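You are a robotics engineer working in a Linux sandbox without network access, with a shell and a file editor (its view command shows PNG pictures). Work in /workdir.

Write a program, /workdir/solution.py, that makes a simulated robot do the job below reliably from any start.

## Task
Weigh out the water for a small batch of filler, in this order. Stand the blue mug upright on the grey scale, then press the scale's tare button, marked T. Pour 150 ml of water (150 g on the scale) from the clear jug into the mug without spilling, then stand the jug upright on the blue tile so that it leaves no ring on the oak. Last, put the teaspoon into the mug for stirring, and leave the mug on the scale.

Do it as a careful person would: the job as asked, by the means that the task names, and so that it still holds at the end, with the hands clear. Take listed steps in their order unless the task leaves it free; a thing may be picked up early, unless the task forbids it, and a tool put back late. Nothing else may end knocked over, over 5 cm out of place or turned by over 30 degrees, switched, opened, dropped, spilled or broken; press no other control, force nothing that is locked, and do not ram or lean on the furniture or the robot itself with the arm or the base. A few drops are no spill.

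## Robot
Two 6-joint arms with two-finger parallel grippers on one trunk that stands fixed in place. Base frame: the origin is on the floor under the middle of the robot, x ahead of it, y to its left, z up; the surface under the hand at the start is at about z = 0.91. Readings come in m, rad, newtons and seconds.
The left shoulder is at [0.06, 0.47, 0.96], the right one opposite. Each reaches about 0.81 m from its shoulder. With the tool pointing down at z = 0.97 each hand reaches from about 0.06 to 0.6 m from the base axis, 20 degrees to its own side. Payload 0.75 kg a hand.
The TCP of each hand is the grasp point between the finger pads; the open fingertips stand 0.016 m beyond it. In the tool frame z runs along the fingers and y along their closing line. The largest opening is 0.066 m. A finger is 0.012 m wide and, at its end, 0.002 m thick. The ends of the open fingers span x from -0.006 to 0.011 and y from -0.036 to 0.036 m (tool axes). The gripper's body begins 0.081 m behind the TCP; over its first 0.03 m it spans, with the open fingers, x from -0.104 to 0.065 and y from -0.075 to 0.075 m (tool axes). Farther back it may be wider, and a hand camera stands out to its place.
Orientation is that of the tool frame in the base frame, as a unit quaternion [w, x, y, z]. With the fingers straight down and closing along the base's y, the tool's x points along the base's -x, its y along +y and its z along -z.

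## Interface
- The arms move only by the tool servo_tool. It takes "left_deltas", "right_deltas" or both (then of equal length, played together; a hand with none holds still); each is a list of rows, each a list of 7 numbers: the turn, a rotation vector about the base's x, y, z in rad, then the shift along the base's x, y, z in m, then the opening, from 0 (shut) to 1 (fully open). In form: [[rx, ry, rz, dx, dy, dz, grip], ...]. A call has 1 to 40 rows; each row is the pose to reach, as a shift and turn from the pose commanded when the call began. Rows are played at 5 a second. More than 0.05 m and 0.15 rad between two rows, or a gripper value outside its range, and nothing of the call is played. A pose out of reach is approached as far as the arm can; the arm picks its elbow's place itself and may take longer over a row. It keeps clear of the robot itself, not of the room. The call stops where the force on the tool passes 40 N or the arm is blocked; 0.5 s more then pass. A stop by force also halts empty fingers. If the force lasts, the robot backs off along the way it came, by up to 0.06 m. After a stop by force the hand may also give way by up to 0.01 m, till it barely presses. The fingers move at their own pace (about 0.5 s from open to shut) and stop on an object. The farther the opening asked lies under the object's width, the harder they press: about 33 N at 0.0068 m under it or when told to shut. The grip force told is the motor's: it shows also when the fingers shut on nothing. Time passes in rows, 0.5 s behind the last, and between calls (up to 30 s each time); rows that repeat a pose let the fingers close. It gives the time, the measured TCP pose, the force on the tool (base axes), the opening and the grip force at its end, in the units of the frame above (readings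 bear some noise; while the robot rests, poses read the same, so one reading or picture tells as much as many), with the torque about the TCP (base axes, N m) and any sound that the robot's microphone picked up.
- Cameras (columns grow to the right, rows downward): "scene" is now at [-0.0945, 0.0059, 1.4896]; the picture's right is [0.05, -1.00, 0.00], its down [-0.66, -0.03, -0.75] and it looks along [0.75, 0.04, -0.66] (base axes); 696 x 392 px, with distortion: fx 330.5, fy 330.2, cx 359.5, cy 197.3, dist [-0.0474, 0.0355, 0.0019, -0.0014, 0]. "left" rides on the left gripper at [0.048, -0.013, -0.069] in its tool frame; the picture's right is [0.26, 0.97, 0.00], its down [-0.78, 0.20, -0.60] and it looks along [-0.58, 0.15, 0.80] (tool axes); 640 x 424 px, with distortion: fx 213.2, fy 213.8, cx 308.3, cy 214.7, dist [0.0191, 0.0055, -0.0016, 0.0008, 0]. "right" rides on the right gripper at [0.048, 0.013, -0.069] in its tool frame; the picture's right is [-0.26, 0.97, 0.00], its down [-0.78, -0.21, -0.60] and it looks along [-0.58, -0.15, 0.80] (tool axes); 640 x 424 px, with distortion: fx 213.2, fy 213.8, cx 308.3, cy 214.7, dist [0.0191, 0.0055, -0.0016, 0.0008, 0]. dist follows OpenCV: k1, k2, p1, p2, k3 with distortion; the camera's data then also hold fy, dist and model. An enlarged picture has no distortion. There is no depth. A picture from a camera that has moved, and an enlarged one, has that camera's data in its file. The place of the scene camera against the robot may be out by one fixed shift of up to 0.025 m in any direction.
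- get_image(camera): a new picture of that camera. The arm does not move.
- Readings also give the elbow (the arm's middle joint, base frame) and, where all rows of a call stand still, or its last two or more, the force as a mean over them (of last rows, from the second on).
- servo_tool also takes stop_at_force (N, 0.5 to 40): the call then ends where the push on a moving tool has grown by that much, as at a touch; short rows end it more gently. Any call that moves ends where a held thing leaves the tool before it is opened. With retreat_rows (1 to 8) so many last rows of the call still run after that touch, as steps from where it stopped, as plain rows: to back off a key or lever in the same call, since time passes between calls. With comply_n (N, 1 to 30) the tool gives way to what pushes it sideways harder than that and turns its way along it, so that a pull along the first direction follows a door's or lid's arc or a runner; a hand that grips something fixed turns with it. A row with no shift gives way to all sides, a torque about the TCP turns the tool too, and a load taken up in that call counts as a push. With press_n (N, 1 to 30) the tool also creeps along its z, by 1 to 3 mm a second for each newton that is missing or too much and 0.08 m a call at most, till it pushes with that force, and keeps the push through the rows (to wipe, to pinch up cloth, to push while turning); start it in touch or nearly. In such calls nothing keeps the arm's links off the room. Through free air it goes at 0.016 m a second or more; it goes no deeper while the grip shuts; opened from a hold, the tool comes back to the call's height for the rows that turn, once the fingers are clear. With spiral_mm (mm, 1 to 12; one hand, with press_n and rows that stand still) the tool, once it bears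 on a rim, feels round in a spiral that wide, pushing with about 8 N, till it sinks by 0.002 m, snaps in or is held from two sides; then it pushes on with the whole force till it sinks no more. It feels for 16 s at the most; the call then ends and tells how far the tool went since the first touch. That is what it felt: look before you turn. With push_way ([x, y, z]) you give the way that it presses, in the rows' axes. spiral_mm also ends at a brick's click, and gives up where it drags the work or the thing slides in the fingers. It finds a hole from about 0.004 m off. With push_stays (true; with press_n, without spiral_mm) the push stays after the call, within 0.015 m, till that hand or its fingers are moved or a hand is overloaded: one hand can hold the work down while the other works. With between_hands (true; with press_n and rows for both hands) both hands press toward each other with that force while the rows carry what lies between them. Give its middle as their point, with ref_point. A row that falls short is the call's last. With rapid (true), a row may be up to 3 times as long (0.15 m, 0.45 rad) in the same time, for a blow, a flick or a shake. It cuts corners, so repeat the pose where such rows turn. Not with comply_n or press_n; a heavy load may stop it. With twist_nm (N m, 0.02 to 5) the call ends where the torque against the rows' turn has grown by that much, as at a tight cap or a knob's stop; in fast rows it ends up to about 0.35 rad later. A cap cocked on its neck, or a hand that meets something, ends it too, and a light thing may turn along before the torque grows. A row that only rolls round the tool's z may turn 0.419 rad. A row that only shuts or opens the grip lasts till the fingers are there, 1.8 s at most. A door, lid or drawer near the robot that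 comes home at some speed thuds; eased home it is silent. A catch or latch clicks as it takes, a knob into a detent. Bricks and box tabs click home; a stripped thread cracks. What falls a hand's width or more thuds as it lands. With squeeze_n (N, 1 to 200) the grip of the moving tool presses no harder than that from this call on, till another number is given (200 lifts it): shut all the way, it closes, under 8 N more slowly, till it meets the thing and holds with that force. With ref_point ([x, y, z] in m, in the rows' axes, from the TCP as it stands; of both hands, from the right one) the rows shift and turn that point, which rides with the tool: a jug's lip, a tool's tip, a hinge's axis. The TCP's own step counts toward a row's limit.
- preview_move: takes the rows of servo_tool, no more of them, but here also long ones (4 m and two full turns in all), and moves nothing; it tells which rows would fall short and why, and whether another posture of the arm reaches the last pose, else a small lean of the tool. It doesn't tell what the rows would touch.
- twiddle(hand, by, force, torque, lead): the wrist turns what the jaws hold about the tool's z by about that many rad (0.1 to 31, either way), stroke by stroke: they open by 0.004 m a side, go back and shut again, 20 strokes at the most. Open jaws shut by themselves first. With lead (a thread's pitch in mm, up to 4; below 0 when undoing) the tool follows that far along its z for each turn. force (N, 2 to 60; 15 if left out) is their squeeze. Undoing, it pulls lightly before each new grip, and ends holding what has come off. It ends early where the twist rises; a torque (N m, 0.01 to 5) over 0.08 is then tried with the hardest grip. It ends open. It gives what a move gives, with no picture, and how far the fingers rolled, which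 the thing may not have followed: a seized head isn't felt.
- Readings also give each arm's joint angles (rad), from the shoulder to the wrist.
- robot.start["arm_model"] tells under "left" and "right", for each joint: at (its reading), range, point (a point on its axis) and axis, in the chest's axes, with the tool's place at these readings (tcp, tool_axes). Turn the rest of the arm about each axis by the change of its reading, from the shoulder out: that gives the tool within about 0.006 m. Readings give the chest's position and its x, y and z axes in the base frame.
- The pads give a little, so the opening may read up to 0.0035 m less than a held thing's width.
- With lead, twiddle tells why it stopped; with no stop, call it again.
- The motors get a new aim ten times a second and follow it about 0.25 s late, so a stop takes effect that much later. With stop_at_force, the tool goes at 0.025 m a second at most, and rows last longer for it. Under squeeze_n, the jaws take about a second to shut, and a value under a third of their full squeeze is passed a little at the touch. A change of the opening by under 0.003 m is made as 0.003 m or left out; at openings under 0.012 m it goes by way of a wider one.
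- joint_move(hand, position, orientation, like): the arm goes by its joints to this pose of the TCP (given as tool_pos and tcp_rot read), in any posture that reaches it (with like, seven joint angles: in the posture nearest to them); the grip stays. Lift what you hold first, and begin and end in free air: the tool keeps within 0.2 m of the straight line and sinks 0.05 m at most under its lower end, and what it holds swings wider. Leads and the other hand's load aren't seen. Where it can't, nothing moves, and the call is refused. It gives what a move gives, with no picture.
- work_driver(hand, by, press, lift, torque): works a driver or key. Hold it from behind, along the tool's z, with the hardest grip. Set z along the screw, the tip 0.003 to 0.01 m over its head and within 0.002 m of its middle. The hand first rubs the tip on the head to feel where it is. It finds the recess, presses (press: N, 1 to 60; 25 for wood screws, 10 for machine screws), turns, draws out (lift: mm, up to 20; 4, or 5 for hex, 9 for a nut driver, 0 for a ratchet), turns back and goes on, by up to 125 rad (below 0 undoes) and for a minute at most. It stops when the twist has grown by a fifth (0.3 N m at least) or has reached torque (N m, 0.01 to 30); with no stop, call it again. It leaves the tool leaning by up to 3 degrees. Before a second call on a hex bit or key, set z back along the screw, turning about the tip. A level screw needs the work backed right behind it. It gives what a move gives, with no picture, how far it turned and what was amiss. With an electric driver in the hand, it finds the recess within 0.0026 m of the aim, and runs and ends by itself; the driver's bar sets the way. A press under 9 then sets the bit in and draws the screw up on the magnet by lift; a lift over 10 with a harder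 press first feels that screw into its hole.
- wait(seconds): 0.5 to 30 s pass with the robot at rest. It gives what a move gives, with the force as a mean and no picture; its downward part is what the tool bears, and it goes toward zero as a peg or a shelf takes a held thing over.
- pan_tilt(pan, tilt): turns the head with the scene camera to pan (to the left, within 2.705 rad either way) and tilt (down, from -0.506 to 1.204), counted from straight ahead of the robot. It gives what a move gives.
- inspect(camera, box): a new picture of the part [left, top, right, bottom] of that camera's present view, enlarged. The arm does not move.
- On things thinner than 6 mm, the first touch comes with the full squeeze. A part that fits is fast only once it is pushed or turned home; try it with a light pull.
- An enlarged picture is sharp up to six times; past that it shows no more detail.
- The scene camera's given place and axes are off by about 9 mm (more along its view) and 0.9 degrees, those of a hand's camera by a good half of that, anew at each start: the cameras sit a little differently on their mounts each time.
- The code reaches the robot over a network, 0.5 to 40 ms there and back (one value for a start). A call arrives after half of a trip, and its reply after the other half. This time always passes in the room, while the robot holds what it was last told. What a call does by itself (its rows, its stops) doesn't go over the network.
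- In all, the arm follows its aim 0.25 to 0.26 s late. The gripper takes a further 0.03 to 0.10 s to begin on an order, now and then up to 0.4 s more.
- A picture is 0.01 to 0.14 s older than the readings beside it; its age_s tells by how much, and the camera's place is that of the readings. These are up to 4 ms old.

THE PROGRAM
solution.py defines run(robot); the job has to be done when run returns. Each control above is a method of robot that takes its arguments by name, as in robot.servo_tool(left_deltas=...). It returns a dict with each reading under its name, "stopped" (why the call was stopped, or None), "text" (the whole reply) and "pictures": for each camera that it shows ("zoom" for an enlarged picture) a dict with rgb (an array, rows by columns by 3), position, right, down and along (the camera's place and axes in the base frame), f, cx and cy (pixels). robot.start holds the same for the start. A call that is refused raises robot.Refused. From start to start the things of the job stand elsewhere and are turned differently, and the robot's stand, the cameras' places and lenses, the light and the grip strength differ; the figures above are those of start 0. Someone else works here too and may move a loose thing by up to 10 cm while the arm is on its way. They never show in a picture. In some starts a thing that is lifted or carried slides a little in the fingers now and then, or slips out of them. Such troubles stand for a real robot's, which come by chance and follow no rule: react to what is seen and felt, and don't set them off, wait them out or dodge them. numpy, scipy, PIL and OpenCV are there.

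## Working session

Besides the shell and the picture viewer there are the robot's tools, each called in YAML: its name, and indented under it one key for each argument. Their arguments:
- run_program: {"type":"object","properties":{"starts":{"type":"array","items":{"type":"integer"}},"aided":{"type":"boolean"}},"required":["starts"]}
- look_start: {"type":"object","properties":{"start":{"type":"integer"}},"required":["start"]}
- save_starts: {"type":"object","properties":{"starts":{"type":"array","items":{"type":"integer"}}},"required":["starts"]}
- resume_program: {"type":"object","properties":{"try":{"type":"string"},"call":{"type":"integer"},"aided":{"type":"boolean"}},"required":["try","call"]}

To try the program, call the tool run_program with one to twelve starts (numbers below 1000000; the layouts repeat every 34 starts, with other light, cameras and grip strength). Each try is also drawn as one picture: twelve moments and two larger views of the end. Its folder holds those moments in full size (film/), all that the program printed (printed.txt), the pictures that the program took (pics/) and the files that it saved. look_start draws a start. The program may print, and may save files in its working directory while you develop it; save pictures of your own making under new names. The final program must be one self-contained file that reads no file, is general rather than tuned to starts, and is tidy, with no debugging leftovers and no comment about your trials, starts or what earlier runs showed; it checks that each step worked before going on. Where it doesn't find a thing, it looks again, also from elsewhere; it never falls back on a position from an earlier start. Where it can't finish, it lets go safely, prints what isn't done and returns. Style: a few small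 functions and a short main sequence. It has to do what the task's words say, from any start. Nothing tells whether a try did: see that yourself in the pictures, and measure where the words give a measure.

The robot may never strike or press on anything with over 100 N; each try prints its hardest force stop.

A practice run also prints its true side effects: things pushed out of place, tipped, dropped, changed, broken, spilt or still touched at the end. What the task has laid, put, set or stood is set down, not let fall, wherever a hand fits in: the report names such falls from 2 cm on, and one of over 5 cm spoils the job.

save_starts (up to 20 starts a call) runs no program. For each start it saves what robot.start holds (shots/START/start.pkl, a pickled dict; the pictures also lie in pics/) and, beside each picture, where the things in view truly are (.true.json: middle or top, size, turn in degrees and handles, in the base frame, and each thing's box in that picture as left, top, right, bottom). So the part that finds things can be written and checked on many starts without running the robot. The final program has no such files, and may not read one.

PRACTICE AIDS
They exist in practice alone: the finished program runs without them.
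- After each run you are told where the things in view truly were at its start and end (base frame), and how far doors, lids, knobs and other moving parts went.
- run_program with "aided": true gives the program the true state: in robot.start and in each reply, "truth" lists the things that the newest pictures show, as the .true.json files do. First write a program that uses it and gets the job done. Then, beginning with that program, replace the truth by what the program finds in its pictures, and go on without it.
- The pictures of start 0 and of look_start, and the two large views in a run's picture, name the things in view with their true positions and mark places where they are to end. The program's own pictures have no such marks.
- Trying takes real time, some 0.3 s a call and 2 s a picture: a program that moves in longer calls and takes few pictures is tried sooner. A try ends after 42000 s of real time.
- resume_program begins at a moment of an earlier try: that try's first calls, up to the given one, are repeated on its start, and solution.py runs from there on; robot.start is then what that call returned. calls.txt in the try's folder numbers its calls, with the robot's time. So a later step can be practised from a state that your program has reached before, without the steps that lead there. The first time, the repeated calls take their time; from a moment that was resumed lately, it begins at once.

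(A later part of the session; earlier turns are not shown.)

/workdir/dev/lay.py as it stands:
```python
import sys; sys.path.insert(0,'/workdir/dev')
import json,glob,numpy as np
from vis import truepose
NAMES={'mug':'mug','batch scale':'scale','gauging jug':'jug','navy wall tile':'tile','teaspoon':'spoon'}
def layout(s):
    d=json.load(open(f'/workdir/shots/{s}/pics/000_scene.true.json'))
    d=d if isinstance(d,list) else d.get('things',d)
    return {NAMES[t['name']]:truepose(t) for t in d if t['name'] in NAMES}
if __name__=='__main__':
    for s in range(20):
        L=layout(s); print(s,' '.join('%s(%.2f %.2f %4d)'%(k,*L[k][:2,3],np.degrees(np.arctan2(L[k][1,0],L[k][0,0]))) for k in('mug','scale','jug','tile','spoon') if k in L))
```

```bash
cd /workdir; cat parts/p7.py
```

```text
# ------------------------------------------------------------------------------------- handling

def look_round(arm):
    """Bring a free hand to two views of the table and yield at each."""
    side = np.sign(SHOULDER[arm.side][1])
    ahead = outward(arm, arm.table.things.get('scale', flat(0.55, 0, 0)))
    arm.opening = WIDEST
    for swing in (0.0, 0.5 * side):
        arm.travel(tool(put(flat(*SHOULDER[arm.side][:2], ahead - swing / 2), [0.42, 0, 0.225]), ahead + swing, 1.15), 0.02)
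        yield arm.look()


def seek(table, name):
    """Look for a thing near its last place, else anywhere, else with the hands' cameras; True if it was found."""
    if name in table.things and table.update(name) or table.search(name, table):
        return True
    for arm in table.arms:
        if not arm.load:
            found = any(table.search(name, arm) for _ in look_round(arm))
            arm.park()
            if found:
                return True
    return False


def find(table, name):
    if not seek(table, name):
        raise Trouble(f'the {name} was not found')


def confirm(arm, name):
    """With the hand close to a thing, make sure that it is still where the map has it."""
    pose = arm.table.things[name]
    views = [arm.table.zoom(hull_of(name, pose, 0.045), name), arm.look()]
    shares = [(view, share) for view in views for share in [match(view, name, pose)] if share is not None]
    faint = shares and np.mean([share for _, share in shares + shares[:1]]) < 0.3
    if faint or any(share < 0.55 and strayed(view, name, pose, share) for view, share in shares[:1]):
        raise Trouble(f'the {name} is no longer where it was')
    return views


def take(arm, name, grasp):
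    """Close in on a thing, grip it and lift it."""
    things, pose = arm.table.things, arm.table.things[name] @ grasp.pose
    arm.opening, arm.climb = grasp.opening, grasp.climb
    arm.travel(hover(pose))
    views = confirm(arm, name)
    if name in HANDLE:
        turned = spin(views, name, things[name], 0.09)
        if abs(gap(things[name], turned)[5]) > 0.16:
            things[name] = turned
            raise Trouble(f'the handle of the {name} points elsewhere')
    arm.follow([backed(pose, 0.035, arm.climb)], 0.01)
    confirm(arm, name)
    if name == 'spoon':
        arm.descend(pose)
        arm.relax()
        arm.grip(grasp.opening)
    else:
        arm.follow([pose], 0.01)
    confirm(arm, name)
    arm.grip(0)
    if not 0.001 < arm.width() < 0.018:
        arm.grip(grasp.opening)
        raise Trouble(f'the {arm.side} hand has missed the {name}')
    arm.home = things.pop(name)
    arm.load, arm.hold = name, inv(grasp.pose) if name == 'spoon' else inv(arm.pose()) @ arm.home
    arm.hoist()
    if name in RADIUS and (arm.pose() @ arm.hold)[2, 2] < np.cos(0.4):
        raise Slid(f'the {name} hangs askew in the {arm.side} hand')


def release(arm, opening):
    arm.load = None
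    arm.relax()
    arm.grip(opening)
    arm.follow([backed(arm.pose(), 0.075, arm.climb)], 0.01, 0.03)
    arm.climb = 1


def set_down(arm, place, support=None, within=None):
    """Stand the load at a place and let go; given a distance within, set it again where it is farther off."""
    table, name = arm.table, arm.load
    arm.travel(shift(z=0.02) @ place @ inv(arm.hold))
    if support:
        confirm(arm, support)
    if arm.track() > 0.012:
        arm.travel(shift(z=0.02) @ place @ inv(arm.hold))
    for again in (True, True, False):
        arm.descend(place @ inv(arm.hold))
        if not (again and within) or abs((arm.pose() @ arm.hold)[2, 3] - place[2, 3]) > 0.008:
            break
        view = table.zoom(hull_of(name, place, 0.04))
        seen, share = refine(view, name, place, [0.006, 0.006, 0, 0.04, 0.04, 0.05], [7, 4, 3, 2, 2])
        if share < 0.4 or size((seen - place)[:2, 3]) < within:
            break
        arm.hold = inv(arm.pose()) @ seen
        arm.relax()
        arm.follow([shift(z=0.016) @ arm.pose()], 0.008, 0.006)
    table.things[name] = place
    release(arm, 0.034)


def turn_handle(table, name, grasp):
    """Lift a vessel by its rim and set it down again so that the nearer arm can take its handle with this grasp."""
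    arm = min(table.arms, key=lambda arm: size(table.things[name][:3, 3] - SHOULDER[arm.side]))
    places = handy_places(arm, name, grasp)
    change = gap(table.things[name], places[0][0])
    if size(change[:3]) < 0.02 and size(change[3:]) < 0.3:
        return

    def turnings(arm, hold):
        return islice((entry for entry in placings(arm, name, hold, places, 'table') if entry[0] > 0.002), 6)

    plan = top(grips([arm], name, ['rim', 'far rim'], [turnings]))[2]
    if plan:
        take(arm, name, plan[1])
        set_down(arm, best(turnings(arm, arm.hold), f'turn the {name}'))
        arm.park()
        find(table, name)


def fetch(table, name, kinds, uses):
    """Get a thing into a hand, held in one of these ways so that it can be put to these uses. Gives the arm."""
    for arm in table.arms:
        if arm.load == name:
            return arm
    find(table, name)
    options = list(grips(table.arms, name, kinds, uses))
    if name in HANDLE and top(options)[0] < 0.01:
        turn_handle(table, name, grasps(name, kinds[0])[0][0])
        options = grips(table.arms, name, kinds, uses)
    arm, grasp = best(options, f'take the {name}')
    take(arm, name, grasp)
    return arm


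def read_scale(table, eyes, clearness=0.78):
    """The grams on the display, read by the first eye that can; that eye is put first."""
    scale, cameras = table.things['scale'], []
    for eye in list(eyes):
        view = eye.zoom(display_corners(scale, 0.016), finest=2500)
        share, grams = read_display(view, scale)
        if share > clearness and grams > table.grams - 8:
            eyes.sort(key=lambda other: other is not eye)
            return grams
        cameras.append(view.camera[:3, 3])
    table.blind_spots += cameras
    raise Trouble("the scale can't be read")


def watch(arm, busy):
    """Bring a free hand to where its camera sees the display well, clear of these balls. Gives the reading."""
    arm.opening = WIDEST
    for clearness in (0.88, 0.86, 0.83, 0.78):
        arm.travel(best(lookouts(arm, busy), 'see the display'), 0.02)
        arm.look()
        with suppress(Trouble):
            return read_scale(arm.table, [arm], clearness)
    raise Trouble("the scale can't be read")


def weigh(table):
    """Read the scale while both hands are free and parked, by a hand's camera if the head can't."""
    with suppress(Trouble):
        return read_scale(table, [table])
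    arm = max(table.arms, key=lambda arm: sum(top(lookouts(arm, arm.other().balls()))[:2]))
    grams = watch(arm, arm.other().balls())
    arm.park()
    return grams


def stream(arm, pose_at, tilt, eyes):
    """Tilt the jug on steadily and tip it back just in time. Gives the steepest tilt.

    The flow is kept brisk to the end, since a slow one runs down the outside of the jug.
    """
    table, before, pause = arm.table, arm.table.grams, np.inf
    pace = np.clip((TARGET - before) / 15, 0.5, 1)
    try:
        while pause > 0.92:
            tilt += pace * TILT_STEP
            if tilt > 1.6:
                raise Trouble('the jug has run dry')
            arm.play([arm.joints_for(pose_at(tilt))])
            if pause == np.inf:
                arm.settle(0.005)
            table.grams = read_scale(table, eyes)
            if table.grams > before + 1:
                pause = ((TARGET - table.grams) / pace - AFTERFLOW) / EBB
        time.sleep(max(pause, 0))
    finally:
        if arm.load:
            arm.play([arm.joints_for(pose_at(tilt - back)) for back in (0.11, 0.2)])
    return tilt


# ---------------------------------------------------------------------------------------- steps

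def survey(table):
    """find the things"""
    for arm in table.arms:
        arm.park()
    table.face()
    for name in ('scale', 'mug', 'jug', 'tile'):
        find(table, name)
        if name in ('scale', 'tile') and table.views:
            table.level()
    table.search('cup', table)
    table.search('spoon', table)
    for arm in table.arms:
        list(look_round(arm))
        arm.park()


def stand_mug(table):
    """stand the mug on the scale"""
    find(table, 'scale')
    if not stands_on(table, 'mug'):
        arm = fetch(table, 'mug', ['handle', 'rim'], [scale_places])
        set_down(arm, best(scale_places(arm, arm.hold), 'reach the scale'), 'scale')
        arm.park()
    if not stands_on(table, 'mug'):
        raise Trouble('the mug is not on the scale')


def stands_on(table, name, inset=0.029):
    """True if a vessel's middle lies over its base, at least this far from the edge."""
    find(table, name)
    return lies_on(BASE[name], table.things[BASE[name]], table.things[name][:3, 3], inset)


def tare(table):
    """tare the scale"""
    stand_mug(table)
    for push in (2.5, 5, 9):
        arm, pose = best(presses(table.arms, table.things), 'press the tare button')
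        arm.opening = 0
        arm.travel(backed(pose, 0.05))
        confirm(arm, 'scale')
        arm.follow([shift(z=0.014) @ pose])
        confirm(arm, 'scale')
        arm.descend(pose, push)
        arm.follow([shift(z=0.02) @ pose, backed(pose, 0.07)], within=0.03)
        arm.park()
        if weigh(table) == 0:
            return
    raise Trouble('the scale does not show zero')


def pour(table):
    """pour the water"""
    find(table, 'mug')
    arm = fetch(table, 'jug', ['loop'], [pours, tile_places])
    find(table, 'mug')
    way, lip, busy = best(watched_pours(arm), 'pour')
    eyes, steepest = [table, arm], 0.6

    def pose_at(tilt):
        return pouring(arm, way, lip, tilt) @ inv(arm.hold)

    if busy is not None:
        watch(arm.other(), busy)
        eyes.insert(0, arm.other())
    arm.travel(pose_at(0))
    confirm(arm, 'mug')
    arm.check_hold()
    try:
        arm.follow([pose_at(tilt) for tilt in (0.2, 0.4, 0.55)], 0.012)
        table.grams, table.wet = read_scale(table, eyes), True
        while table.grams < TARGET - 5:
            arm.check_hold()
            arm.follow([pose_at(max(steepest - 0.12, 0.6))], 0.012, 0.003)
            steepest = stream(arm, pose_at, max(steepest - 0.1, 0.6), eyes)
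            table.reply = table.robot.wait(seconds=1.5)
            table.grams = read_scale(table, eyes)
    finally:
        if arm.load:
            tilt = np.arccos(min((arm.pose() @ arm.hold)[2, 2], 1))
            arm.follow([pose_at(tilt * k) for k in (0.8, 0.6, 0.4, 0.2, 0)], within=0.01)
    if busy is not None:
        arm.other().park()


def stand_jug(table):
    """stand the jug on the tile"""
    find(table, 'tile')
    allowance = np.zeros(2)
    for _ in range(3):
        if 'jug' in table.things and stands_on(table, 'jug', 0.0325):
            return
        arm = fetch(table, 'jug', ['loop'], [tile_places])
        place = best(tile_places(arm, arm.hold), 'reach the tile')
        set_down(arm, shift(*allowance) @ place, 'tile', 0.0025)
        arm.park()
        find(table, 'jug')
        allowance = np.clip(allowance + 0.6 * (place - table.things['jug'])[:2, 3], -0.005, 0.005)
    if not stands_on(table, 'jug'):
        raise Trouble('the jug is not on the tile')


def add_spoon(table):
    """put the teaspoon into the mug"""
    find(table, 'mug')
    if 'spoon' not in table.things and bears_spoon(table) and not seek(table, 'spoon'):
        return
    arm = fetch(table, 'spoon', ['stem'], [dips])
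    pose = best(dips(arm, arm.hold), 'reach into the mug')
    arm.travel(shift(z=0.11) @ pose)
    confirm(arm, 'mug')
    try:
        for height in (0.11, 0.085, 0.06, 0.03, 0):
            arm.follow([shift(z=height) @ pose], 0.008, 0.004)
    except Trouble:
        arm.follow([shift(z=0.11) @ pose], 0.01, 0.02)
        raise
    release(arm, 0.024)
    arm.park()
    if not (bears_spoon(table) and stands_on(table, 'mug')):
        raise Trouble('the spoon is not in the mug')


def bears_spoon(table):
    return weigh(table) > table.grams + 12


def put_back(arm):
    """Stand the load where it came from; a wet jug goes on the tile.

    A vessel that has swung so far that the hand would have to point upward is left to rock onto its foot.
    """
    table, name = arm.table, arm.load
    arm.track()
    arm.hoist()
    if name == 'jug' and table.wet:
        set_down(arm, best(tile_places(arm, arm.hold), 'reach the tile'), 'tile', 0.0025)
    else:
        lean = max(np.arcsin((arm.home @ inv(arm.hold))[2, 2]) - 0.05, 0)
        set_down(arm, arm.home @ shift(-0.036) @ rot('y', -lean) @ shift(0.036))
        table.things[name] = arm.home


def recover(table, trouble):
    """Put back what is held, but for a wet jug that sits firmly, clear the hands away and map the table anew."""
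    for arm in table.arms:
        if arm.load and (isinstance(trouble, Slid) or not (arm.load == 'jug' and table.wet)):
            put_back(arm)
        elif not arm.load and arm.pose()[2, 3] < TABLE + 0.2:
            release(arm, max(arm.opening, 0.03))
        if not arm.load:
            arm.park()
    for name in list(table.things):
        if not table.update(name):
            table.search(name, table)


def let_go(arm):
    """Put down what is still held, in its place if there is a way and else right below, and clear the hand away."""
    for _ in range(2):
        with suppress(Exception):
            if arm.load:
                put_back(arm)
    with suppress(Exception):
        if arm.load:
            arm.descend(shift(z=-arm.headroom()) @ arm.pose())
    with suppress(Exception):
        if arm.load or arm.pose()[2, 3] < TABLE + 0.2:
            release(arm, 0.034)
        arm.park()


def attempt(step, table):
    """Try a step a few times; True once it is done."""
    last = None
    for _ in range(8):
        try:
            if last:
                recover(table, last)
            step(table)
            return True
        except Exception as trouble:
            print(f'Trying to {step.__doc__}: {trouble}.')
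            last = trouble
    return False


def run(robot):
    table = Table(robot)
    for side in ('left', 'right'):
        Arm(robot, side, table)
    steps = [survey, stand_mug, tare, pour, stand_jug, add_spoon]
    while steps and attempt(steps[0], table):
        del steps[0]
    if steps:
        for arm in table.arms:
            let_go(arm)
        print('Not done:', '; '.join(step.__doc__ for step in steps))
    else:
        print(f'Done, with {table.grams} g of water in the mug.')
```

```bash
cd /workdir; cat parts/p3.py
```

```text
# -------------------------------------------------------------------------------------- the map

BLUENESS = dict(mug=(1.6, 9), scale=(0.25, 1.0), jug=(0.52, 1.2), tile=(0.7, 1.8), cup=(0.1, 0.7))
WORKTOP = (0.2, -0.56), (0.92, 0.5)


def hull_of(name, pose, more=0.004):
    """Points that enclose a thing."""
    if name in RADIUS:
        points = np.vstack([arc(RADIUS[name] + more, z, 16) for z in (0, HEIGHT[name] + more)])
    else:
        points = grid(*[(-k - more, k + more) for k in HALF[name]], (0, HEIGHT[name]))
    return put(pose, points)


def lies_on(name, pose, points, inset=0.0):
    return (np.abs(put(inv(pose), points)[..., :2]) < np.array(HALF[name]) - inset).all(-1)


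def without(things, *names):
    return {name: pose for name, pose in things.items() if name not in names}


def likeness(view, name):
    """For each pixel, from 0 to 1, how much it looks like the thing and not like oak."""
    if name == 'spoon':
        light = view.colour[..., 0]
        fine = np.abs(light - cv2.GaussianBlur(light, (0, 0), view.focal[0] / 300))
        return np.clip(cv2.GaussianBlur(fine, (0, 0), view.focal[0] / 500) / 0.08, 0, 1)
    blue = view.colour[..., 1] - view.oak
    low, high = BLUENESS[name]
    return np.clip(np.minimum((blue - low) / 0.3 + 0.5, (high - blue) / 0.3 + 0.5), 0, 1)


def scan(view, name, spots):
    """The few likeliest poses of a thing among these spots of the table, with their scores."""
    image = (2 * likeness(view, name) - 1) * (view.mask == 0)
    inside, beside = patch_of(name)
    if len(spots):
        spots = spots[view.sample(image, view.project(spots + inside.mean(0) * [0, 0, 1]))[:, 0] > -0.2]
    if not len(spots):
        return []
    if name in RADIUS:
        yaws = heading((view.camera[:3, 3] - spots).T)[None]
    else:
        yaws = np.arange(0, TURN if name == 'spoon' else np.pi, 0.09)[:, None].repeat(len(spots), 1)
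    weights = np.r_[np.full(len(inside), 0.5 / len(inside)), np.full(len(beside), -0.5 / len(beside))]
    turned = (np.vstack([inside, beside]) @ Rotation.from_rotvec(row[:, None] * [0, 0, -1]).as_matrix() for row in yaws)
    votes = (view.sample(image, view.project(spots[:, None] + points)) * weights for points in turned)
    scores = np.array([(vote + (name == 'tile') * 1.5 * np.minimum(vote, 0)).sum(1) for vote in votes])
    found, floor = [], max(0.2, scores.max() - 0.2)
    while scores.max() > floor and len(found) < 3:
        row, k = np.unravel_index(scores.argmax(), scores.shape)
        found.append((scores.max(), shift(*spots[k]) @ rot('z', yaws[row, k]) @ shift(-0.048 * (name == 'spoon'))))
        scores[:, size(spots - spots[k]) < 0.06] = 0
    return found


def slide(view, name, pose):
    """Move a rough pose over the table to where its edges agree best with the picture."""
    steps = grid(np.arange(-18, 19), np.arange(-9, 10), *[[0]] * 4) * 0.0035
    poses = [pose @ rot('z', turn) for turn in ([0] if name in RADIUS else np.arange(-3, 4) * 0.045)]
    edges = np.vstack([edges_of(name, turned, view.camera, False) + steps[:, None] for turned in poses])
    row, k = divmod(view.agreement(*view.trace(edges), 2).argmax(), len(steps))
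    return nudge(poses[row], steps[k])


def spin(views, name, pose, bonus=0.0):
    """Turn a pose on the spot until handle or display lies where the pictures show it; bonus favours staying."""
    poses = [pose @ rot('z', turn) for turn in np.arange(0, TURN, np.pi if name == 'scale' else 0.03)]
    count = 2 * len(HANDLE[name]) if name in HANDLE else sum(map(len, SCALE_FACE))
    scores = sum(view.agreement(*view.trace(np.array([edges_of(name, turned, view.camera)[-count:] for turned in poses])),
                                1.2, 0.22) for view in views)
    scores[0] += bonus
    return poses[scores.argmax()]


def refine(view, name, pose, spread, reaches, handle=True):
    """Fit a thing's pose, free within spread, to the picture. Gives it with the share of matching edges."""
    def model(x, _):
        return view.camera, edges_of(name, nudge(pose, x), view.camera, handle)

    step, share, *_ = fit_edges([view], model, np.array(spread) + 1e-6, reaches)
    return nudge(pose, step), share


def locate(view, name, pose, lift=0.0):
    """From a rough pose of a thing on the table to the exact one, with the share of matching edges."""
    spread = [0.02, 0.02, lift, 0, 0, 0.2]
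    pose, share = refine(view, name, slide(view, name, pose), spread, [10, 8, 6, 4, 3, 2] if lift else [4, 3, 2], False)
    if name in ('scale', *HANDLE):
        pose, share = refine(view, name, spin([view], name, pose), spread, [3, 2, 2])
    return pose, share


def match(view, name, pose):
    """The share of a thing's edges that the picture shows at this pose; None if too few are in sight."""
    if view.shows(view.project(edges_of(name, pose, view.camera)[:, :3])).sum() < 30:
        return None
    return refine(view, name, pose, [0.001] * 3 + [0, 0, 0.02], [3, 2])[1]


def strayed(view, name, pose, share):
    """True if the picture shows a thing a little way off, and clearly better than with this share at this pose."""
    found, better = locate(view, name, pose)
    return better > max(share + 0.12, 0.4) and size((found - pose)[:2, 3]) > 0.009


# The display's digits 0 to 9 and its g, as bitmaps of 26 rows by 16 columns.
GLYPHS = np.unpackbits(np.frombuffer(bytes.fromhex(
    '07e00ff81ffc1e3c3c1e3c1e3c1e3c1e3c1e3c1e3c1e3c1e3c1e3c1e3c1e3c1e1e3c1ffc0ff807f0000000000000000000000000'
    '03e00fe01fe03fe039e001e001e001e001e001e001e001e001e001e001e001e003e03ffe3fff3ffe000000000000000000000000'
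    '07f01ffc1ffc3e3e3c1e181e001e003e007c00fc01f803f007c00f801f003e003e007ffe7fff7ffe000000000000000000000000'
    '0ff01ff83ffc7c3e783e001e003e003c03f803f003f801fc003e001e781e781e7e3e3ffe1ffc0ff0000000000000000000000000'
    '007c00fc01fc01fc03fc03fc073c0f3c0e3c1c3c3c3c383c787c7fff7fff7fff003c003c003c0038000000000000000000000000'
    '1ffc3ffe3ffe3e003c003c003c003ff83ffc3ffe3e3e001f001f000f001f7c1e3e3e3ffe1ffc07f0000000000000000000000000'
    '03f00ff81ffc1f3e3e1c3c003c003ce07ff87ffc7e3e7c1e7c1e3c1f3c1e3c1e1e3e1ffe0ffc07f0000000000000000000000000'
    '3ffe7ffe3ffe001e001e003c0078007800f000f001e001e003c003c007c007800780078007800700000000000000000000000000'
    '07f01ffc3ffc3e3e3c1e3c1e3c1e3e3e0ffc0ff81ffc3e3e3c1e7c1f7c1f7c1f3c1e3ffe1ffc0ff8000000000000000000000000'
    '07f01ff81ffc3e3e3c1e7c1e7c1e7c1e3c1f3e3f3fff1fff0fde001e001e1c1e3e3c3ffc1ff80fe0000000000000000000000000'
    '000000000000000000001fce3ffe3e7e7c3e781e781e781e781e781e781e781e7c3e3ffe3ffe0f9e001e001e3c3e3ffc1ff80ff0'
), np.uint8)).reshape(11, 26, 16).astype(np.float32)


def display_corners(scale, more=0.0):
    return put(scale, DISPLAY + grid((-0.026 - more, 0.026 + more), (-0.008 - more, 0.008 + more), [0]))


def read_display(view, scale):
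    """The share of the display's ink that the best reading explains, and that reading in grams."""
    grey, readings = cv2.GaussianBlur(view.rgb.mean(2, dtype=np.float32) + 1, (0, 0), 0.5), []
    glyphs = [cv2.GaussianBlur(glyph, (0, 0), 0.7, borderType=cv2.BORDER_CONSTANT) for glyph in GLYPHS]
    for count, cell in ((1, 0.000757), (2, 0.000757), (3, 0.000695)):
        spots = np.dstack(np.meshgrid(np.arange(104) - 51.5, 26.5 - np.arange(54), 0)) * cell + DISPLAY
        face = view.sample(grey, view.project(put(scale, spots)))
        ink = 1 - face / cv2.morphologyEx(face, cv2.MORPH_CLOSE, np.ones((9, 9)))
        ink /= np.percentile(ink[14:-14, 14:-14], 96) + 1e-3
        gains = np.array([2 * cv2.matchTemplate(ink, glyph, cv2.TM_CCORR) - np.sum(glyph ** 2) for glyph in glyphs])
        first = 25 - 8 * count
        digits = np.array([gains[:10, :, first + 16 * k:][..., :29] for k in range(count)])
        gain = digits.max(1).sum(0) + gains[10, :, first + 16 * count + 9:][:, :29]
        row, column = np.unravel_index(gain.argmax(), gain.shape)
        share = gain.max() / (np.sum(ink[row:row + 26, column:column + 76] ** 2) + 1)
        readings.append((share, int(''.join(map(str, digits[:, :, row, column].argmax(1))))))
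    return max(readings)


class Table:
    """The places of the things, as the head camera sees them, and the state of the work."""

    def __init__(self, robot):
        self.robot, self.things, self.views, self.arms = robot, {}, {}, []
        self.correction, self.wide, self.reply = np.eye(4), None, robot.start
        self.wet, self.grams, self.blind_spots = False, 0, []

    def blind(self, camera):
        """How often the display could not be read from about there."""
        return sum(size(spot - camera[:3, 3]) < 0.09 for spot in self.blind_spots)

    def face(self):
        self.robot.pan_tilt(pan=0.0, tilt=0.75)
        self.wide = View(self.robot.get_image(camera='scene')['pictures']['scene'])
        self.wide.camera = self.correction @ self.wide.camera
        self.wide.find_oak()

    def zoom(self, points, name=None, finest=950):
        """An enlarged picture of these points, in which all that may cover the named thing is masked."""
        view = View(self.robot.inspect(camera='scene', box=self.wide.box_round(points))['pictures']['zoom'], finest)
        view.camera, view.oak = self.correction @ view.camera, self.wide.oak
        for other, pose in without(self.things, name).items():
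            if name and other in RADIUS and size(pose[:2, 3]) < size(points.mean(0)[:2]) + 0.1:
                view.hide(hull_of(other, pose))
        if name == 'spoon':
            self.hide_scale_marks(view)
        for arm in self.arms:
            view.hide_balls(arm.balls())
            if name and arm.load not in (None, name):
                view.hide(hull_of(arm.load, arm.pose() @ arm.hold))
        return view

    def hide_scale_marks(self, view):
        """Mask the scale's rim and controls, which are as thin and shiny as the spoon."""
        marks = edges_of('scale', self.things['scale'], view.camera)[:, :3]
        view.hide_balls(np.c_[marks, np.full(len(marks), 0.005)])
        view.hide(display_corners(self.things['scale']))

    def search(self, name, eye):
        """Look for a thing all over the table, with the head or a hand as the eye; True if it was found."""
        overview = eye.zoom(grid(*zip(*WORKTOP), [TABLE, TABLE + 0.1]), name)
        spots = grid(*[np.arange(*span, 0.005 if name == 'spoon' else 0.008) for span in zip(*WORKTOP)], [TABLE])
        spots = spots[overview.shows(overview.project(spots + [0, 0, HEIGHT[name] / 2]))]
        rivals = {other: pose for other, pose in without(self.things, name).items()
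                  if BASE.get(name) != other and BASE.get(other) != name}
        for other, pose in rivals.items():
            overview.hide(hull_of(other, pose))
        if BASE.get(name) in self.things:
            spots[lies_on(BASE[name], self.things[BASE[name]], spots), 2] += HEIGHT[BASE[name]]
        found = []
        for score, rough in scan(overview, name, spots):
            view = eye.zoom(hull_of(name, rough, 0.05 if name in HANDLE else 0.02), name)
            pose, share = locate(view, name, rough, 0 if self.views else 0.03)
            if share > (0.6 if name == 'cup' else 0.36) and clearance(np.r_[pose[:3, 3], 0.01][None], rivals) > 0:
                found.append((score + share, pose, view))
        if found:
            _, self.things[name], view = max(found, key=lambda entry: entry[0])
            if eye is self:
                self.views.setdefault(name, view)
        return bool(found)

    def update(self, name):
        """Find a thing again near where it was; True if it is there."""
        pose, margin = self.things[name], 0.05 if name in HANDLE else 0.02
        view = self.zoom(hull_of(name, pose, margin), name)
        if match(view, name, pose) is None:
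            return True
        pose, share = refine(view, name, pose, [0.004, 0.004, 0, 0, 0, 0.04], [5, 3, 2, 2])
        elsewhere, better = locate(view, name, pose)
        if better > max(share + 0.1, 0.36):
            pose, share = locate(self.zoom(hull_of(name, elsewhere, margin), name), name, elsewhere)
        if share > 0.36:
            self.things[name] = pose
        return share > 0.36

    def level(self):
        """Correct the head camera's height and tilt so that the things have their known sizes."""
        names = [name for name in self.views if name not in ('cup', 'spoon')]
        views, pivot = [self.views[name] for name in names], shift(0.55, 0, TABLE)
        lift = np.mean([self.things[name][2, 3] for name in names]) - TABLE

        def change(x):
            return nudge(pivot, np.r_[0, 0, x[0] - lift, x[1:3], 0]) @ inv(pivot)

        def placed(x, i):
            return shift(*x[3 + 3 * i:5 + 3 * i], -lift) @ self.things[names[i]] @ rot('z', x[5 + 3 * i])

        def model(x, i):
            camera = change(x) @ views[i].camera
            return camera, edges_of(names[i], placed(x, i), camera)

        x = fit_edges(views, model, [0.02, 0.015, 0.015] + [0.03, 0.03, 0.1] * len(names), [4, 3, 2, 2])[0]
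        self.things.update({name: placed(x, i) for i, name in enumerate(names)})
        self.correction = change(x) @ self.correction
        for view in views + [self.wide]:
            view.camera = change(x) @ view.camera
```

```bash
cd /workdir; cat dev/t60.py; cat dev/test_full.py; cat dev/test_dry.py; cat dev/ed.py; cat dev/build.sh; cat dev/t61.py
```

```text
"""kinematic dry run of all steps with the real planners; optional mover"""
import sys; sys.path.insert(0,'/workdir/dev')
import sol, time
from sol import *
from lay import layout
class Tb:
    def update(s,n): return True
    def search(s,n,e): return True
    def blind(s,c): return 0
class Dummy(Arm):
    def __init__(s,side,table):
        s.side,s.table=side,table; s.drift,s.offset=Drift(side),np.zeros(6); s.load=None; s.hold=np.eye(4); s.mount=shift(.048,0,-.069)
        s.goal=solve(side,tool([0.3,0.52*np.sign(SHOULDER[side][1]),1.175],0,1.25)); s.opening=WIDEST; s.climb=1
    def reading(s): return links(s.side,s.goal)[2]
    def width(s): return max(s.opening,0.006)
    def play(s,goals,*a,**k):
        if s.load in RADIUS and len(goals)>5 and s.table.note:
            f=[1000*(put(links(s.side,g)[2]@s.hold,SKIN[s.load])[:,2].min()-TABLE) for g in goals]
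            s.table.out.append('n%d %.0f/%.0f'%(len(f),np.mean(f),max(f))); s.table.falls+=f
            s.table.paths.append((s.load,[links(s.side,g)[2]@s.hold for g in goals],dict(s.table.things)))
        s.goal=goals[-1]
    def travel(s,t,*a):
        s.table.note=True
        try: Arm.travel(s,t,*a)
        finally: s.table.note=False
    def settle(s,*a): pass
    def descend(s,pose,push=0): s.goal=s.joints_for(pose)
    def look(s): pass
    def track(s): return 0
sol.confirm=lambda *a:[]; sol.spin=lambda v,n,p,*a:p; sol.TARGET=0; sol.read_scale=lambda *a:0; sol.weigh=lambda t:0; sol.bears_spoon=lambda t:True
sol.refine=lambda v,n,p,*a:(p,1)
_take=sol.take
def take(a,n,g):
    a.table.out.append('%s %s p%.2f%s'%(a.side[0],n,np.arcsin(-g.pose[2,2]),' loop%+.2f'%heading(g.pose[:,2]) if not g.climb else '')); _take(a,n,g)
sol.take=take
def overlap(T,name):
    pts=put(T[name],SKIN[name]); return clearance(np.c_[pts,np.zeros(len(pts))],without(T,name))<0.004
def one(job):
    s,seed=job; rng=np.random.default_rng(seed*100+s)
    t=Tb(); t.things=T=layout(s); T['cup']=flat(T['scale'][0,3]+0.19,T['scale'][1,3]-0.09,0)
    if clearance(np.r_[T['cup'][:3,3]+[0,0,.01],.045][None],without(T,'cup'))<0: del T['cup']
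    t.arms=[Dummy('left',t),Dummy('right',t)]; t.out=[]; t.falls=[]; t.paths=[]; t.note=False; t.wet=False; t.grams=0; t.zoom=lambda *a:None
    t.wide=Tb(); t.wide.camera=shift(-.09,0,1.49); t0=time.time(); moved=''
    if seed:
        name=sys.argv[2].split(',')[seed%len(sys.argv[2].split(','))]; old=T[name]
        for _ in range(100):
            a=rng.uniform(0,TURN); d=rng.uniform(0.04,0.1); T[name]=shift(d*np.cos(a),d*np.sin(a))@old@rot('z',rng.uniform(-.25,.25))
            if not overlap(T,name) and T[name][0,3]>0.25: break
        moved='%s(%.3f %.3f %.0f)'%(name,*T[name][:2,3],np.degrees(heading(T[name][:,0])))
    res='ok'
    for step in (stand_mug,tare,pour,stand_jug,add_spoon):
        try: step(t)
        except Trouble as e: res='FAIL %s: %s'%(step.__name__,e); break
    if not seed or res!='ok': print('%2d/%d'%(s,seed),moved,res,', '.join(t.out) if not seed else '','%.0fs'%(time.time()-t0),flush=True)
    return res=='ok',t.falls,t.paths
if __name__=='__main__':
    from multiprocessing import Pool
    import pickle
    seeds=eval(sys.argv[1]); R=Pool(2).map(one,[(s,k) for k in seeds for s in range(20)],1)
    f=np.concatenate([r[1] for r in R]); print(sum(r[0] for r in R),'of',len(R),'falls mean %.0f >50: %.2f >70: %.2f n %.0f'%(f.mean(),(f>50).mean(),(f>70).mean(),len(f)/len(R)))
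    pickle.dump(R,open('/tmp/paths.pkl','wb'))
import sys; sys.path.insert(0,'/workdir/dev')
import dbg, sol
def run(robot): sol.run(dbg.instrument(robot,'truth' in robot.start))
import sys; sys.path.insert(0,'/workdir/dev')
import dbg, sol
def run(robot):
    sol.TARGET=0
    sol.run(dbg.instrument(robot,'truth' in robot.start))
def sub(f,a,b):
    f='/workdir/parts/'+f+'.py'; s=open(f).read(); assert s.count(a)==1,(f,s.count(a),a); open(f,'w').write(s.replace(a,b))
def between(f,a,b,new):
    f='/workdir/parts/'+f+'.py'; s=open(f).read(); i=s.index(a); j=s.index(b,i+1) if b else len(s); open(f,'w').write(s[:i]+new+s[j:])
cat /workdir/parts/p*.py > /workdir/dev/sol.py
import sys; sys.path.insert(0,'/workdir/dev')
import pickle
from sol import *
from montage import montage
R=pickle.load(open('/tmp/paths.pkl','rb')); ims=[];names=[]
def px(p): return np.int32(np.c_[(0.55-p[...,1].ravel())*450,(0.92-p[...,0].ravel())*450])
for s in eval(sys.argv[1]):
  for name,poses,things in R[s][2]:
    if name!='jug': continue
    im=np.full((330,400,3),255,np.uint8)
    for n,P in things.items():
        pts=put(P,SKIN[n] if n in SKIN else SCALE_TOP if n=='scale' else TILE_TOP if n=='tile' else arc(.044,0,30))
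        for p in px(pts): cv2.circle(im,tuple(map(int,p)),1,(0,0,0),-1)
    for k,P in enumerate(poses):
        h=(P[2,3]-TABLE)/0.1; c=(0,int(200*(1-min(h,1))),int(255*min(h,1)))
        cv2.circle(im,tuple(map(int,px(P[None,:3,3])[0])),18 if k%3==0 or k==len(poses)-1 else 1,c,1)
        if k in(0,len(poses)-1): cv2.line(im,tuple(map(int,px(P[None,:3,3])[0])),tuple(map(int,px(put(P,[[.08,0,0]]))[0])),(255,0,0),2)
    ims.append(im); names.append(str(s))
montage(ims,'dev/m1.png',4,1,names)
```

```bash
cd /workdir; sh dev/build.sh; time OMP_NUM_THREADS=1 python dev/t60.py "[0]"; cat dev/t63.py; python dev/t63.py
```

```text
 1/0  ok r mug p0.75, n16 22/22, r mug p0.60, n19 36/41, l jug p0.20 loop-1.92, n20 24/53, n10 31/38, r spoon p1.57 5s
 0/0  ok r mug p0.75, n18 32/41, l jug p0.35 loop+1.72, n27 93/135, n28 90/135, r spoon p1.40 6s
 3/0  FAIL pour: the left arm has no clear way r mug p0.75, n18 34/41, l jug p0.20 loop+1.92 4s
 2/0  ok r mug p1.20, n36 22/22, r mug p0.60, n20 32/41, l jug p0.70 loop-1.72, n22 33/53, n12 36/41, l spoon p1.40 8s
 4/0  ok r mug p1.05, n16 22/22, r mug p0.75, n22 31/41, l jug p0.35 loop-1.72, n22 29/53, n20 31/41, l spoon p1.40 6s
 5/0  ok r mug p0.75, n22 32/41, l jug p0.20 loop+1.92, n22 164/235, n25 34/41, r spoon p1.40 4s
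 7/0  ok r mug p0.90, n16 32/41, l jug p0.50 loop+1.72, n26 38/53, n30 37/41, r spoon p1.20 5s
 6/0  ok r mug p1.45, n25 22/22, r mug p0.75, n22 32/41, l jug p0.70 loop+1.72, n29 34/53, n28 40/41, l spoon p1.40 10s
 8/0  ok r mug p1.20, n26 22/22, r mug p0.60, n18 34/41, l jug p0.35 loop-1.72, n20 114/141, n12 32/41, r spoon p1.20 8s
 9/0  ok r mug p1.05, n22 22/22, r mug p0.60, n21 33/41, l jug p0.70 loop-1.72, n24 31/53, n14 33/41, l spoon p1.40 7s
10/0  ok r mug p0.75, n20 32/41, l jug p0.50 loop-1.72, n26 30/53, n20 31/41, l spoon p1.40 3s
11/0  ok r mug p0.75, n13 38/41, l jug p0.50 loop-1.72, n22 28/53, n14 35/41, r spoon p1.20 4s
12/0  ok r mug p0.75, n14 38/41, l jug p0.35 loop-1.92, n31 54/135, n18 32/41, r spoon p1.40 4s
14/0  ok r mug p0.75, n18 38/41, l jug p0.20 loop+1.72, n14 32/53, n26 30/41, l spoon p1.00 4s
13/0  ok r mug p1.05, n19 36/41, l jug p1.20, n20 22/22, l jug p0.35 loop-1.72, n28 51/61, n12 34/41, r spoon p1.40 5s
16/0  ok r mug p0.90, n16 33/41, l jug p0.50 loop+1.72, n24 39/53, n28 38/41, r spoon p1.40 5s
15/0  ok r mug p1.20, n19 35/41, l jug p1.45, n26 22/22, l jug p0.50 loop-1.72, n16 31/53, n16 32/41, r spoon p1.40 8s
18/0  ok r mug p0.60, n22 30/41, l jug p0.50 loop-1.92, n19 33/53, n16 35/41, l spoon p1.40 2s
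17/0  ok r mug p1.05, n19 22/22, r mug p0.75, n20 33/41, l jug p0.35 loop+1.72, n25 28/53, n29 95/135, r spoon p1.40 7s
19/0  ok r mug p1.20, n22 34/41, l jug p0.20 loop-1.92, n34 157/225, n6 31/38, r spoon p1.40 6s
19 of 20 falls mean 42 >50: 0.12 >70: 0.10 n 70
import sys; sys.path.insert(0,'/workdir/dev')
from sol import *
from lay import layout
for s in range(20):
    T=layout(s); o='%2d'%s
    for n in('scale','mug','jug','tile','spoon'):
        P=T[n]; d=P[:2,3]-SHOULDER['left'][:2]
        o+=' %s(%.2f %5.2f y%4.0f L%.2f'%(n[:2],*P[:2,3],np.degrees(heading(P[:,0])),size(d))+(' rel%4.0f'%((np.degrees(heading(P[:,0])-heading(d))+180)%360-180) if n=='jug' else '')+')'
    print(o)
 0 sc(0.54 -0.04 y 100 L0.70) mu(0.47 -0.31 y 163 L0.88) ju(0.41  0.19 y-172 L0.45 rel-134) ti(0.63  0.23 y  17 L0.62) sp(0.32 -0.02 y 156 L0.55)
 1 sc(0.65 -0.11 y -82 L0.83) mu(0.73 -0.33 y -58 L1.05) ju(0.49  0.12 y 154 L0.56 rel-167) ti(0.74  0.16 y -83 L0.75) sp(0.44 -0.23 y-125 L0.80)
 2 sc(0.54  0.10 y-172 L0.61) mu(0.40 -0.12 y   1 L0.68) ju(0.42  0.36 y 120 L0.38 rel 136) ti(0.63  0.31 y-140 L0.59) sp(0.28  0.07 y -68 L0.45)
 3 sc(0.58  0.01 y -90 L0.70) mu(0.50 -0.20 y-142 L0.80) ju(0.44  0.21 y-123 L0.46 rel -89) ti(0.68  0.25 y -96 L0.66) sp(0.34 -0.09 y -54 L0.62)
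 4 sc(0.65 -0.01 y  -6 L0.76) mu(0.60 -0.26 y  90 L0.91) ju(0.53  0.30 y 152 L0.50 rel 171) ti(0.72  0.35 y -38 L0.67) sp(0.45  0.07 y -69 L0.56)
 5 sc(0.58  0.01 y -90 L0.69) mu(0.41 -0.19 y-171 L0.74) ju(0.55  0.20 y-129 L0.56 rel-100) ti(0.66  0.34 y-172 L0.62) sp(0.36 -0.05 y  51 L0.60)
 6 sc(0.46  0.10 y -90 L0.54) mu(0.33 -0.17 y 173 L0.70) ju(0.28  0.34 y -46 L0.26 rel -17) ti(0.54  0.27 y-170 L0.52) sp(0.30  0.10 y  76 L0.44)
 7 sc(0.54 -0.00 y -89 L0.67) mu(0.47 -0.26 y -44 L0.84) ju(0.39  0.18 y 155 L0.44 rel-164) ti(0.60  0.27 y  38 L0.58) sp(0.34  0.04 y  97 L0.51)
 8 sc(0.63  0.01 y -90 L0.73) mu(0.49 -0.19 y  86 L0.79) ju(0.45  0.17 y  52 L0.49 rel  90) ti(0.67  0.28 y -18 L0.64) sp(0.39 -0.03 y  78 L0.60)
 9 sc(0.56  0.09 y-158 L0.62) mu(0.55 -0.10 y   1 L0.75) ju(0.38  0.36 y  88 L0.34 rel 107) ti(0.68  0.33 y  -4 L0.64) sp(0.32  0.06 y 145 L0.48)
10 sc(0.54 -0.03 y -77 L0.69) mu(0.54 -0.22 y-173 L0.84) ju(0.41  0.32 y 105 L0.38 rel 128) ti(0.58  0.35 y  73 L0.53) sp(0.31  0.04 y 175 L0.50)
11 sc(0.57  0.04 y 106 L0.67) mu(0.49 -0.15 y-171 L0.76) ju(0.37  0.24 y  55 L0.38 rel  91) ti(0.69  0.28 y -87 L0.66) sp(0.34 -0.00 y 123 L0.55)
12 sc(0.58 -0.03 y 163 L0.72) mu(0.56 -0.24 y-139 L0.86) ju(0.42  0.33 y 134 L0.38 rel 155) ti(0.76  0.26 y   1 L0.73) sp(0.41 -0.07 y 118 L0.64)
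13 sc(0.54 -0.10 y   6 L0.75) mu(0.60 -0.35 y  26 L0.98) ju(0.49  0.18 y -31 L0.52 rel   3) ti(0.68  0.16 y-180 L0.69) sp(0.39 -0.17 y 112 L0.72)
14 sc(0.53 -0.04 y   8 L0.69) mu(0.38 -0.22 y-115 L0.77) ju(0.33  0.15 y 150 L0.42 rel-161) ti(0.61  0.27 y  88 L0.59) sp(0.38 -0.08 y -96 L0.63)
15 sc(0.44 -0.09 y   6 L0.68) mu(0.46 -0.36 y  90 L0.92) ju(0.34  0.15 y -51 L0.43 rel  -2) ti(0.64  0.17 y 151 L0.65) sp(0.29 -0.16 y  87 L0.67)
16 sc(0.54 -0.02 y -88 L0.68) mu(0.52 -0.29 y -45 L0.89) ju(0.43  0.18 y-168 L0.47 rel-131) ti(0.61  0.21 y  71 L0.61) sp(0.36 -0.22 y  73 L0.76)
17 sc(0.61 -0.10 y -90 L0.80) mu(0.66 -0.36 y  56 L1.02) ju(0.45  0.09 y-165 L0.55 rel-121) ti(0.76  0.18 y 162 L0.75) sp(0.45 -0.26 y-100 L0.82)
18 sc(0.64  0.05 y -20 L0.71) mu(0.61 -0.31 y 135 L0.95) ju(0.44  0.28 y  83 L0.43 rel 110) ti(0.75  0.33 y  23 L0.71) sp(0.42  0.10 y  56 L0.51)
19 sc(0.54 -0.17 y-104 L0.80) mu(0.46 -0.43 y 116 L0.99) ju(0.35  0.07 y  -9 L0.50 rel  45) ti(0.64  0.01 y  -8 L0.74) sp(0.33 -0.35 y 100 L0.86)
real	0m58.546s
user	1m41.393s
sys	0m1.016s
```

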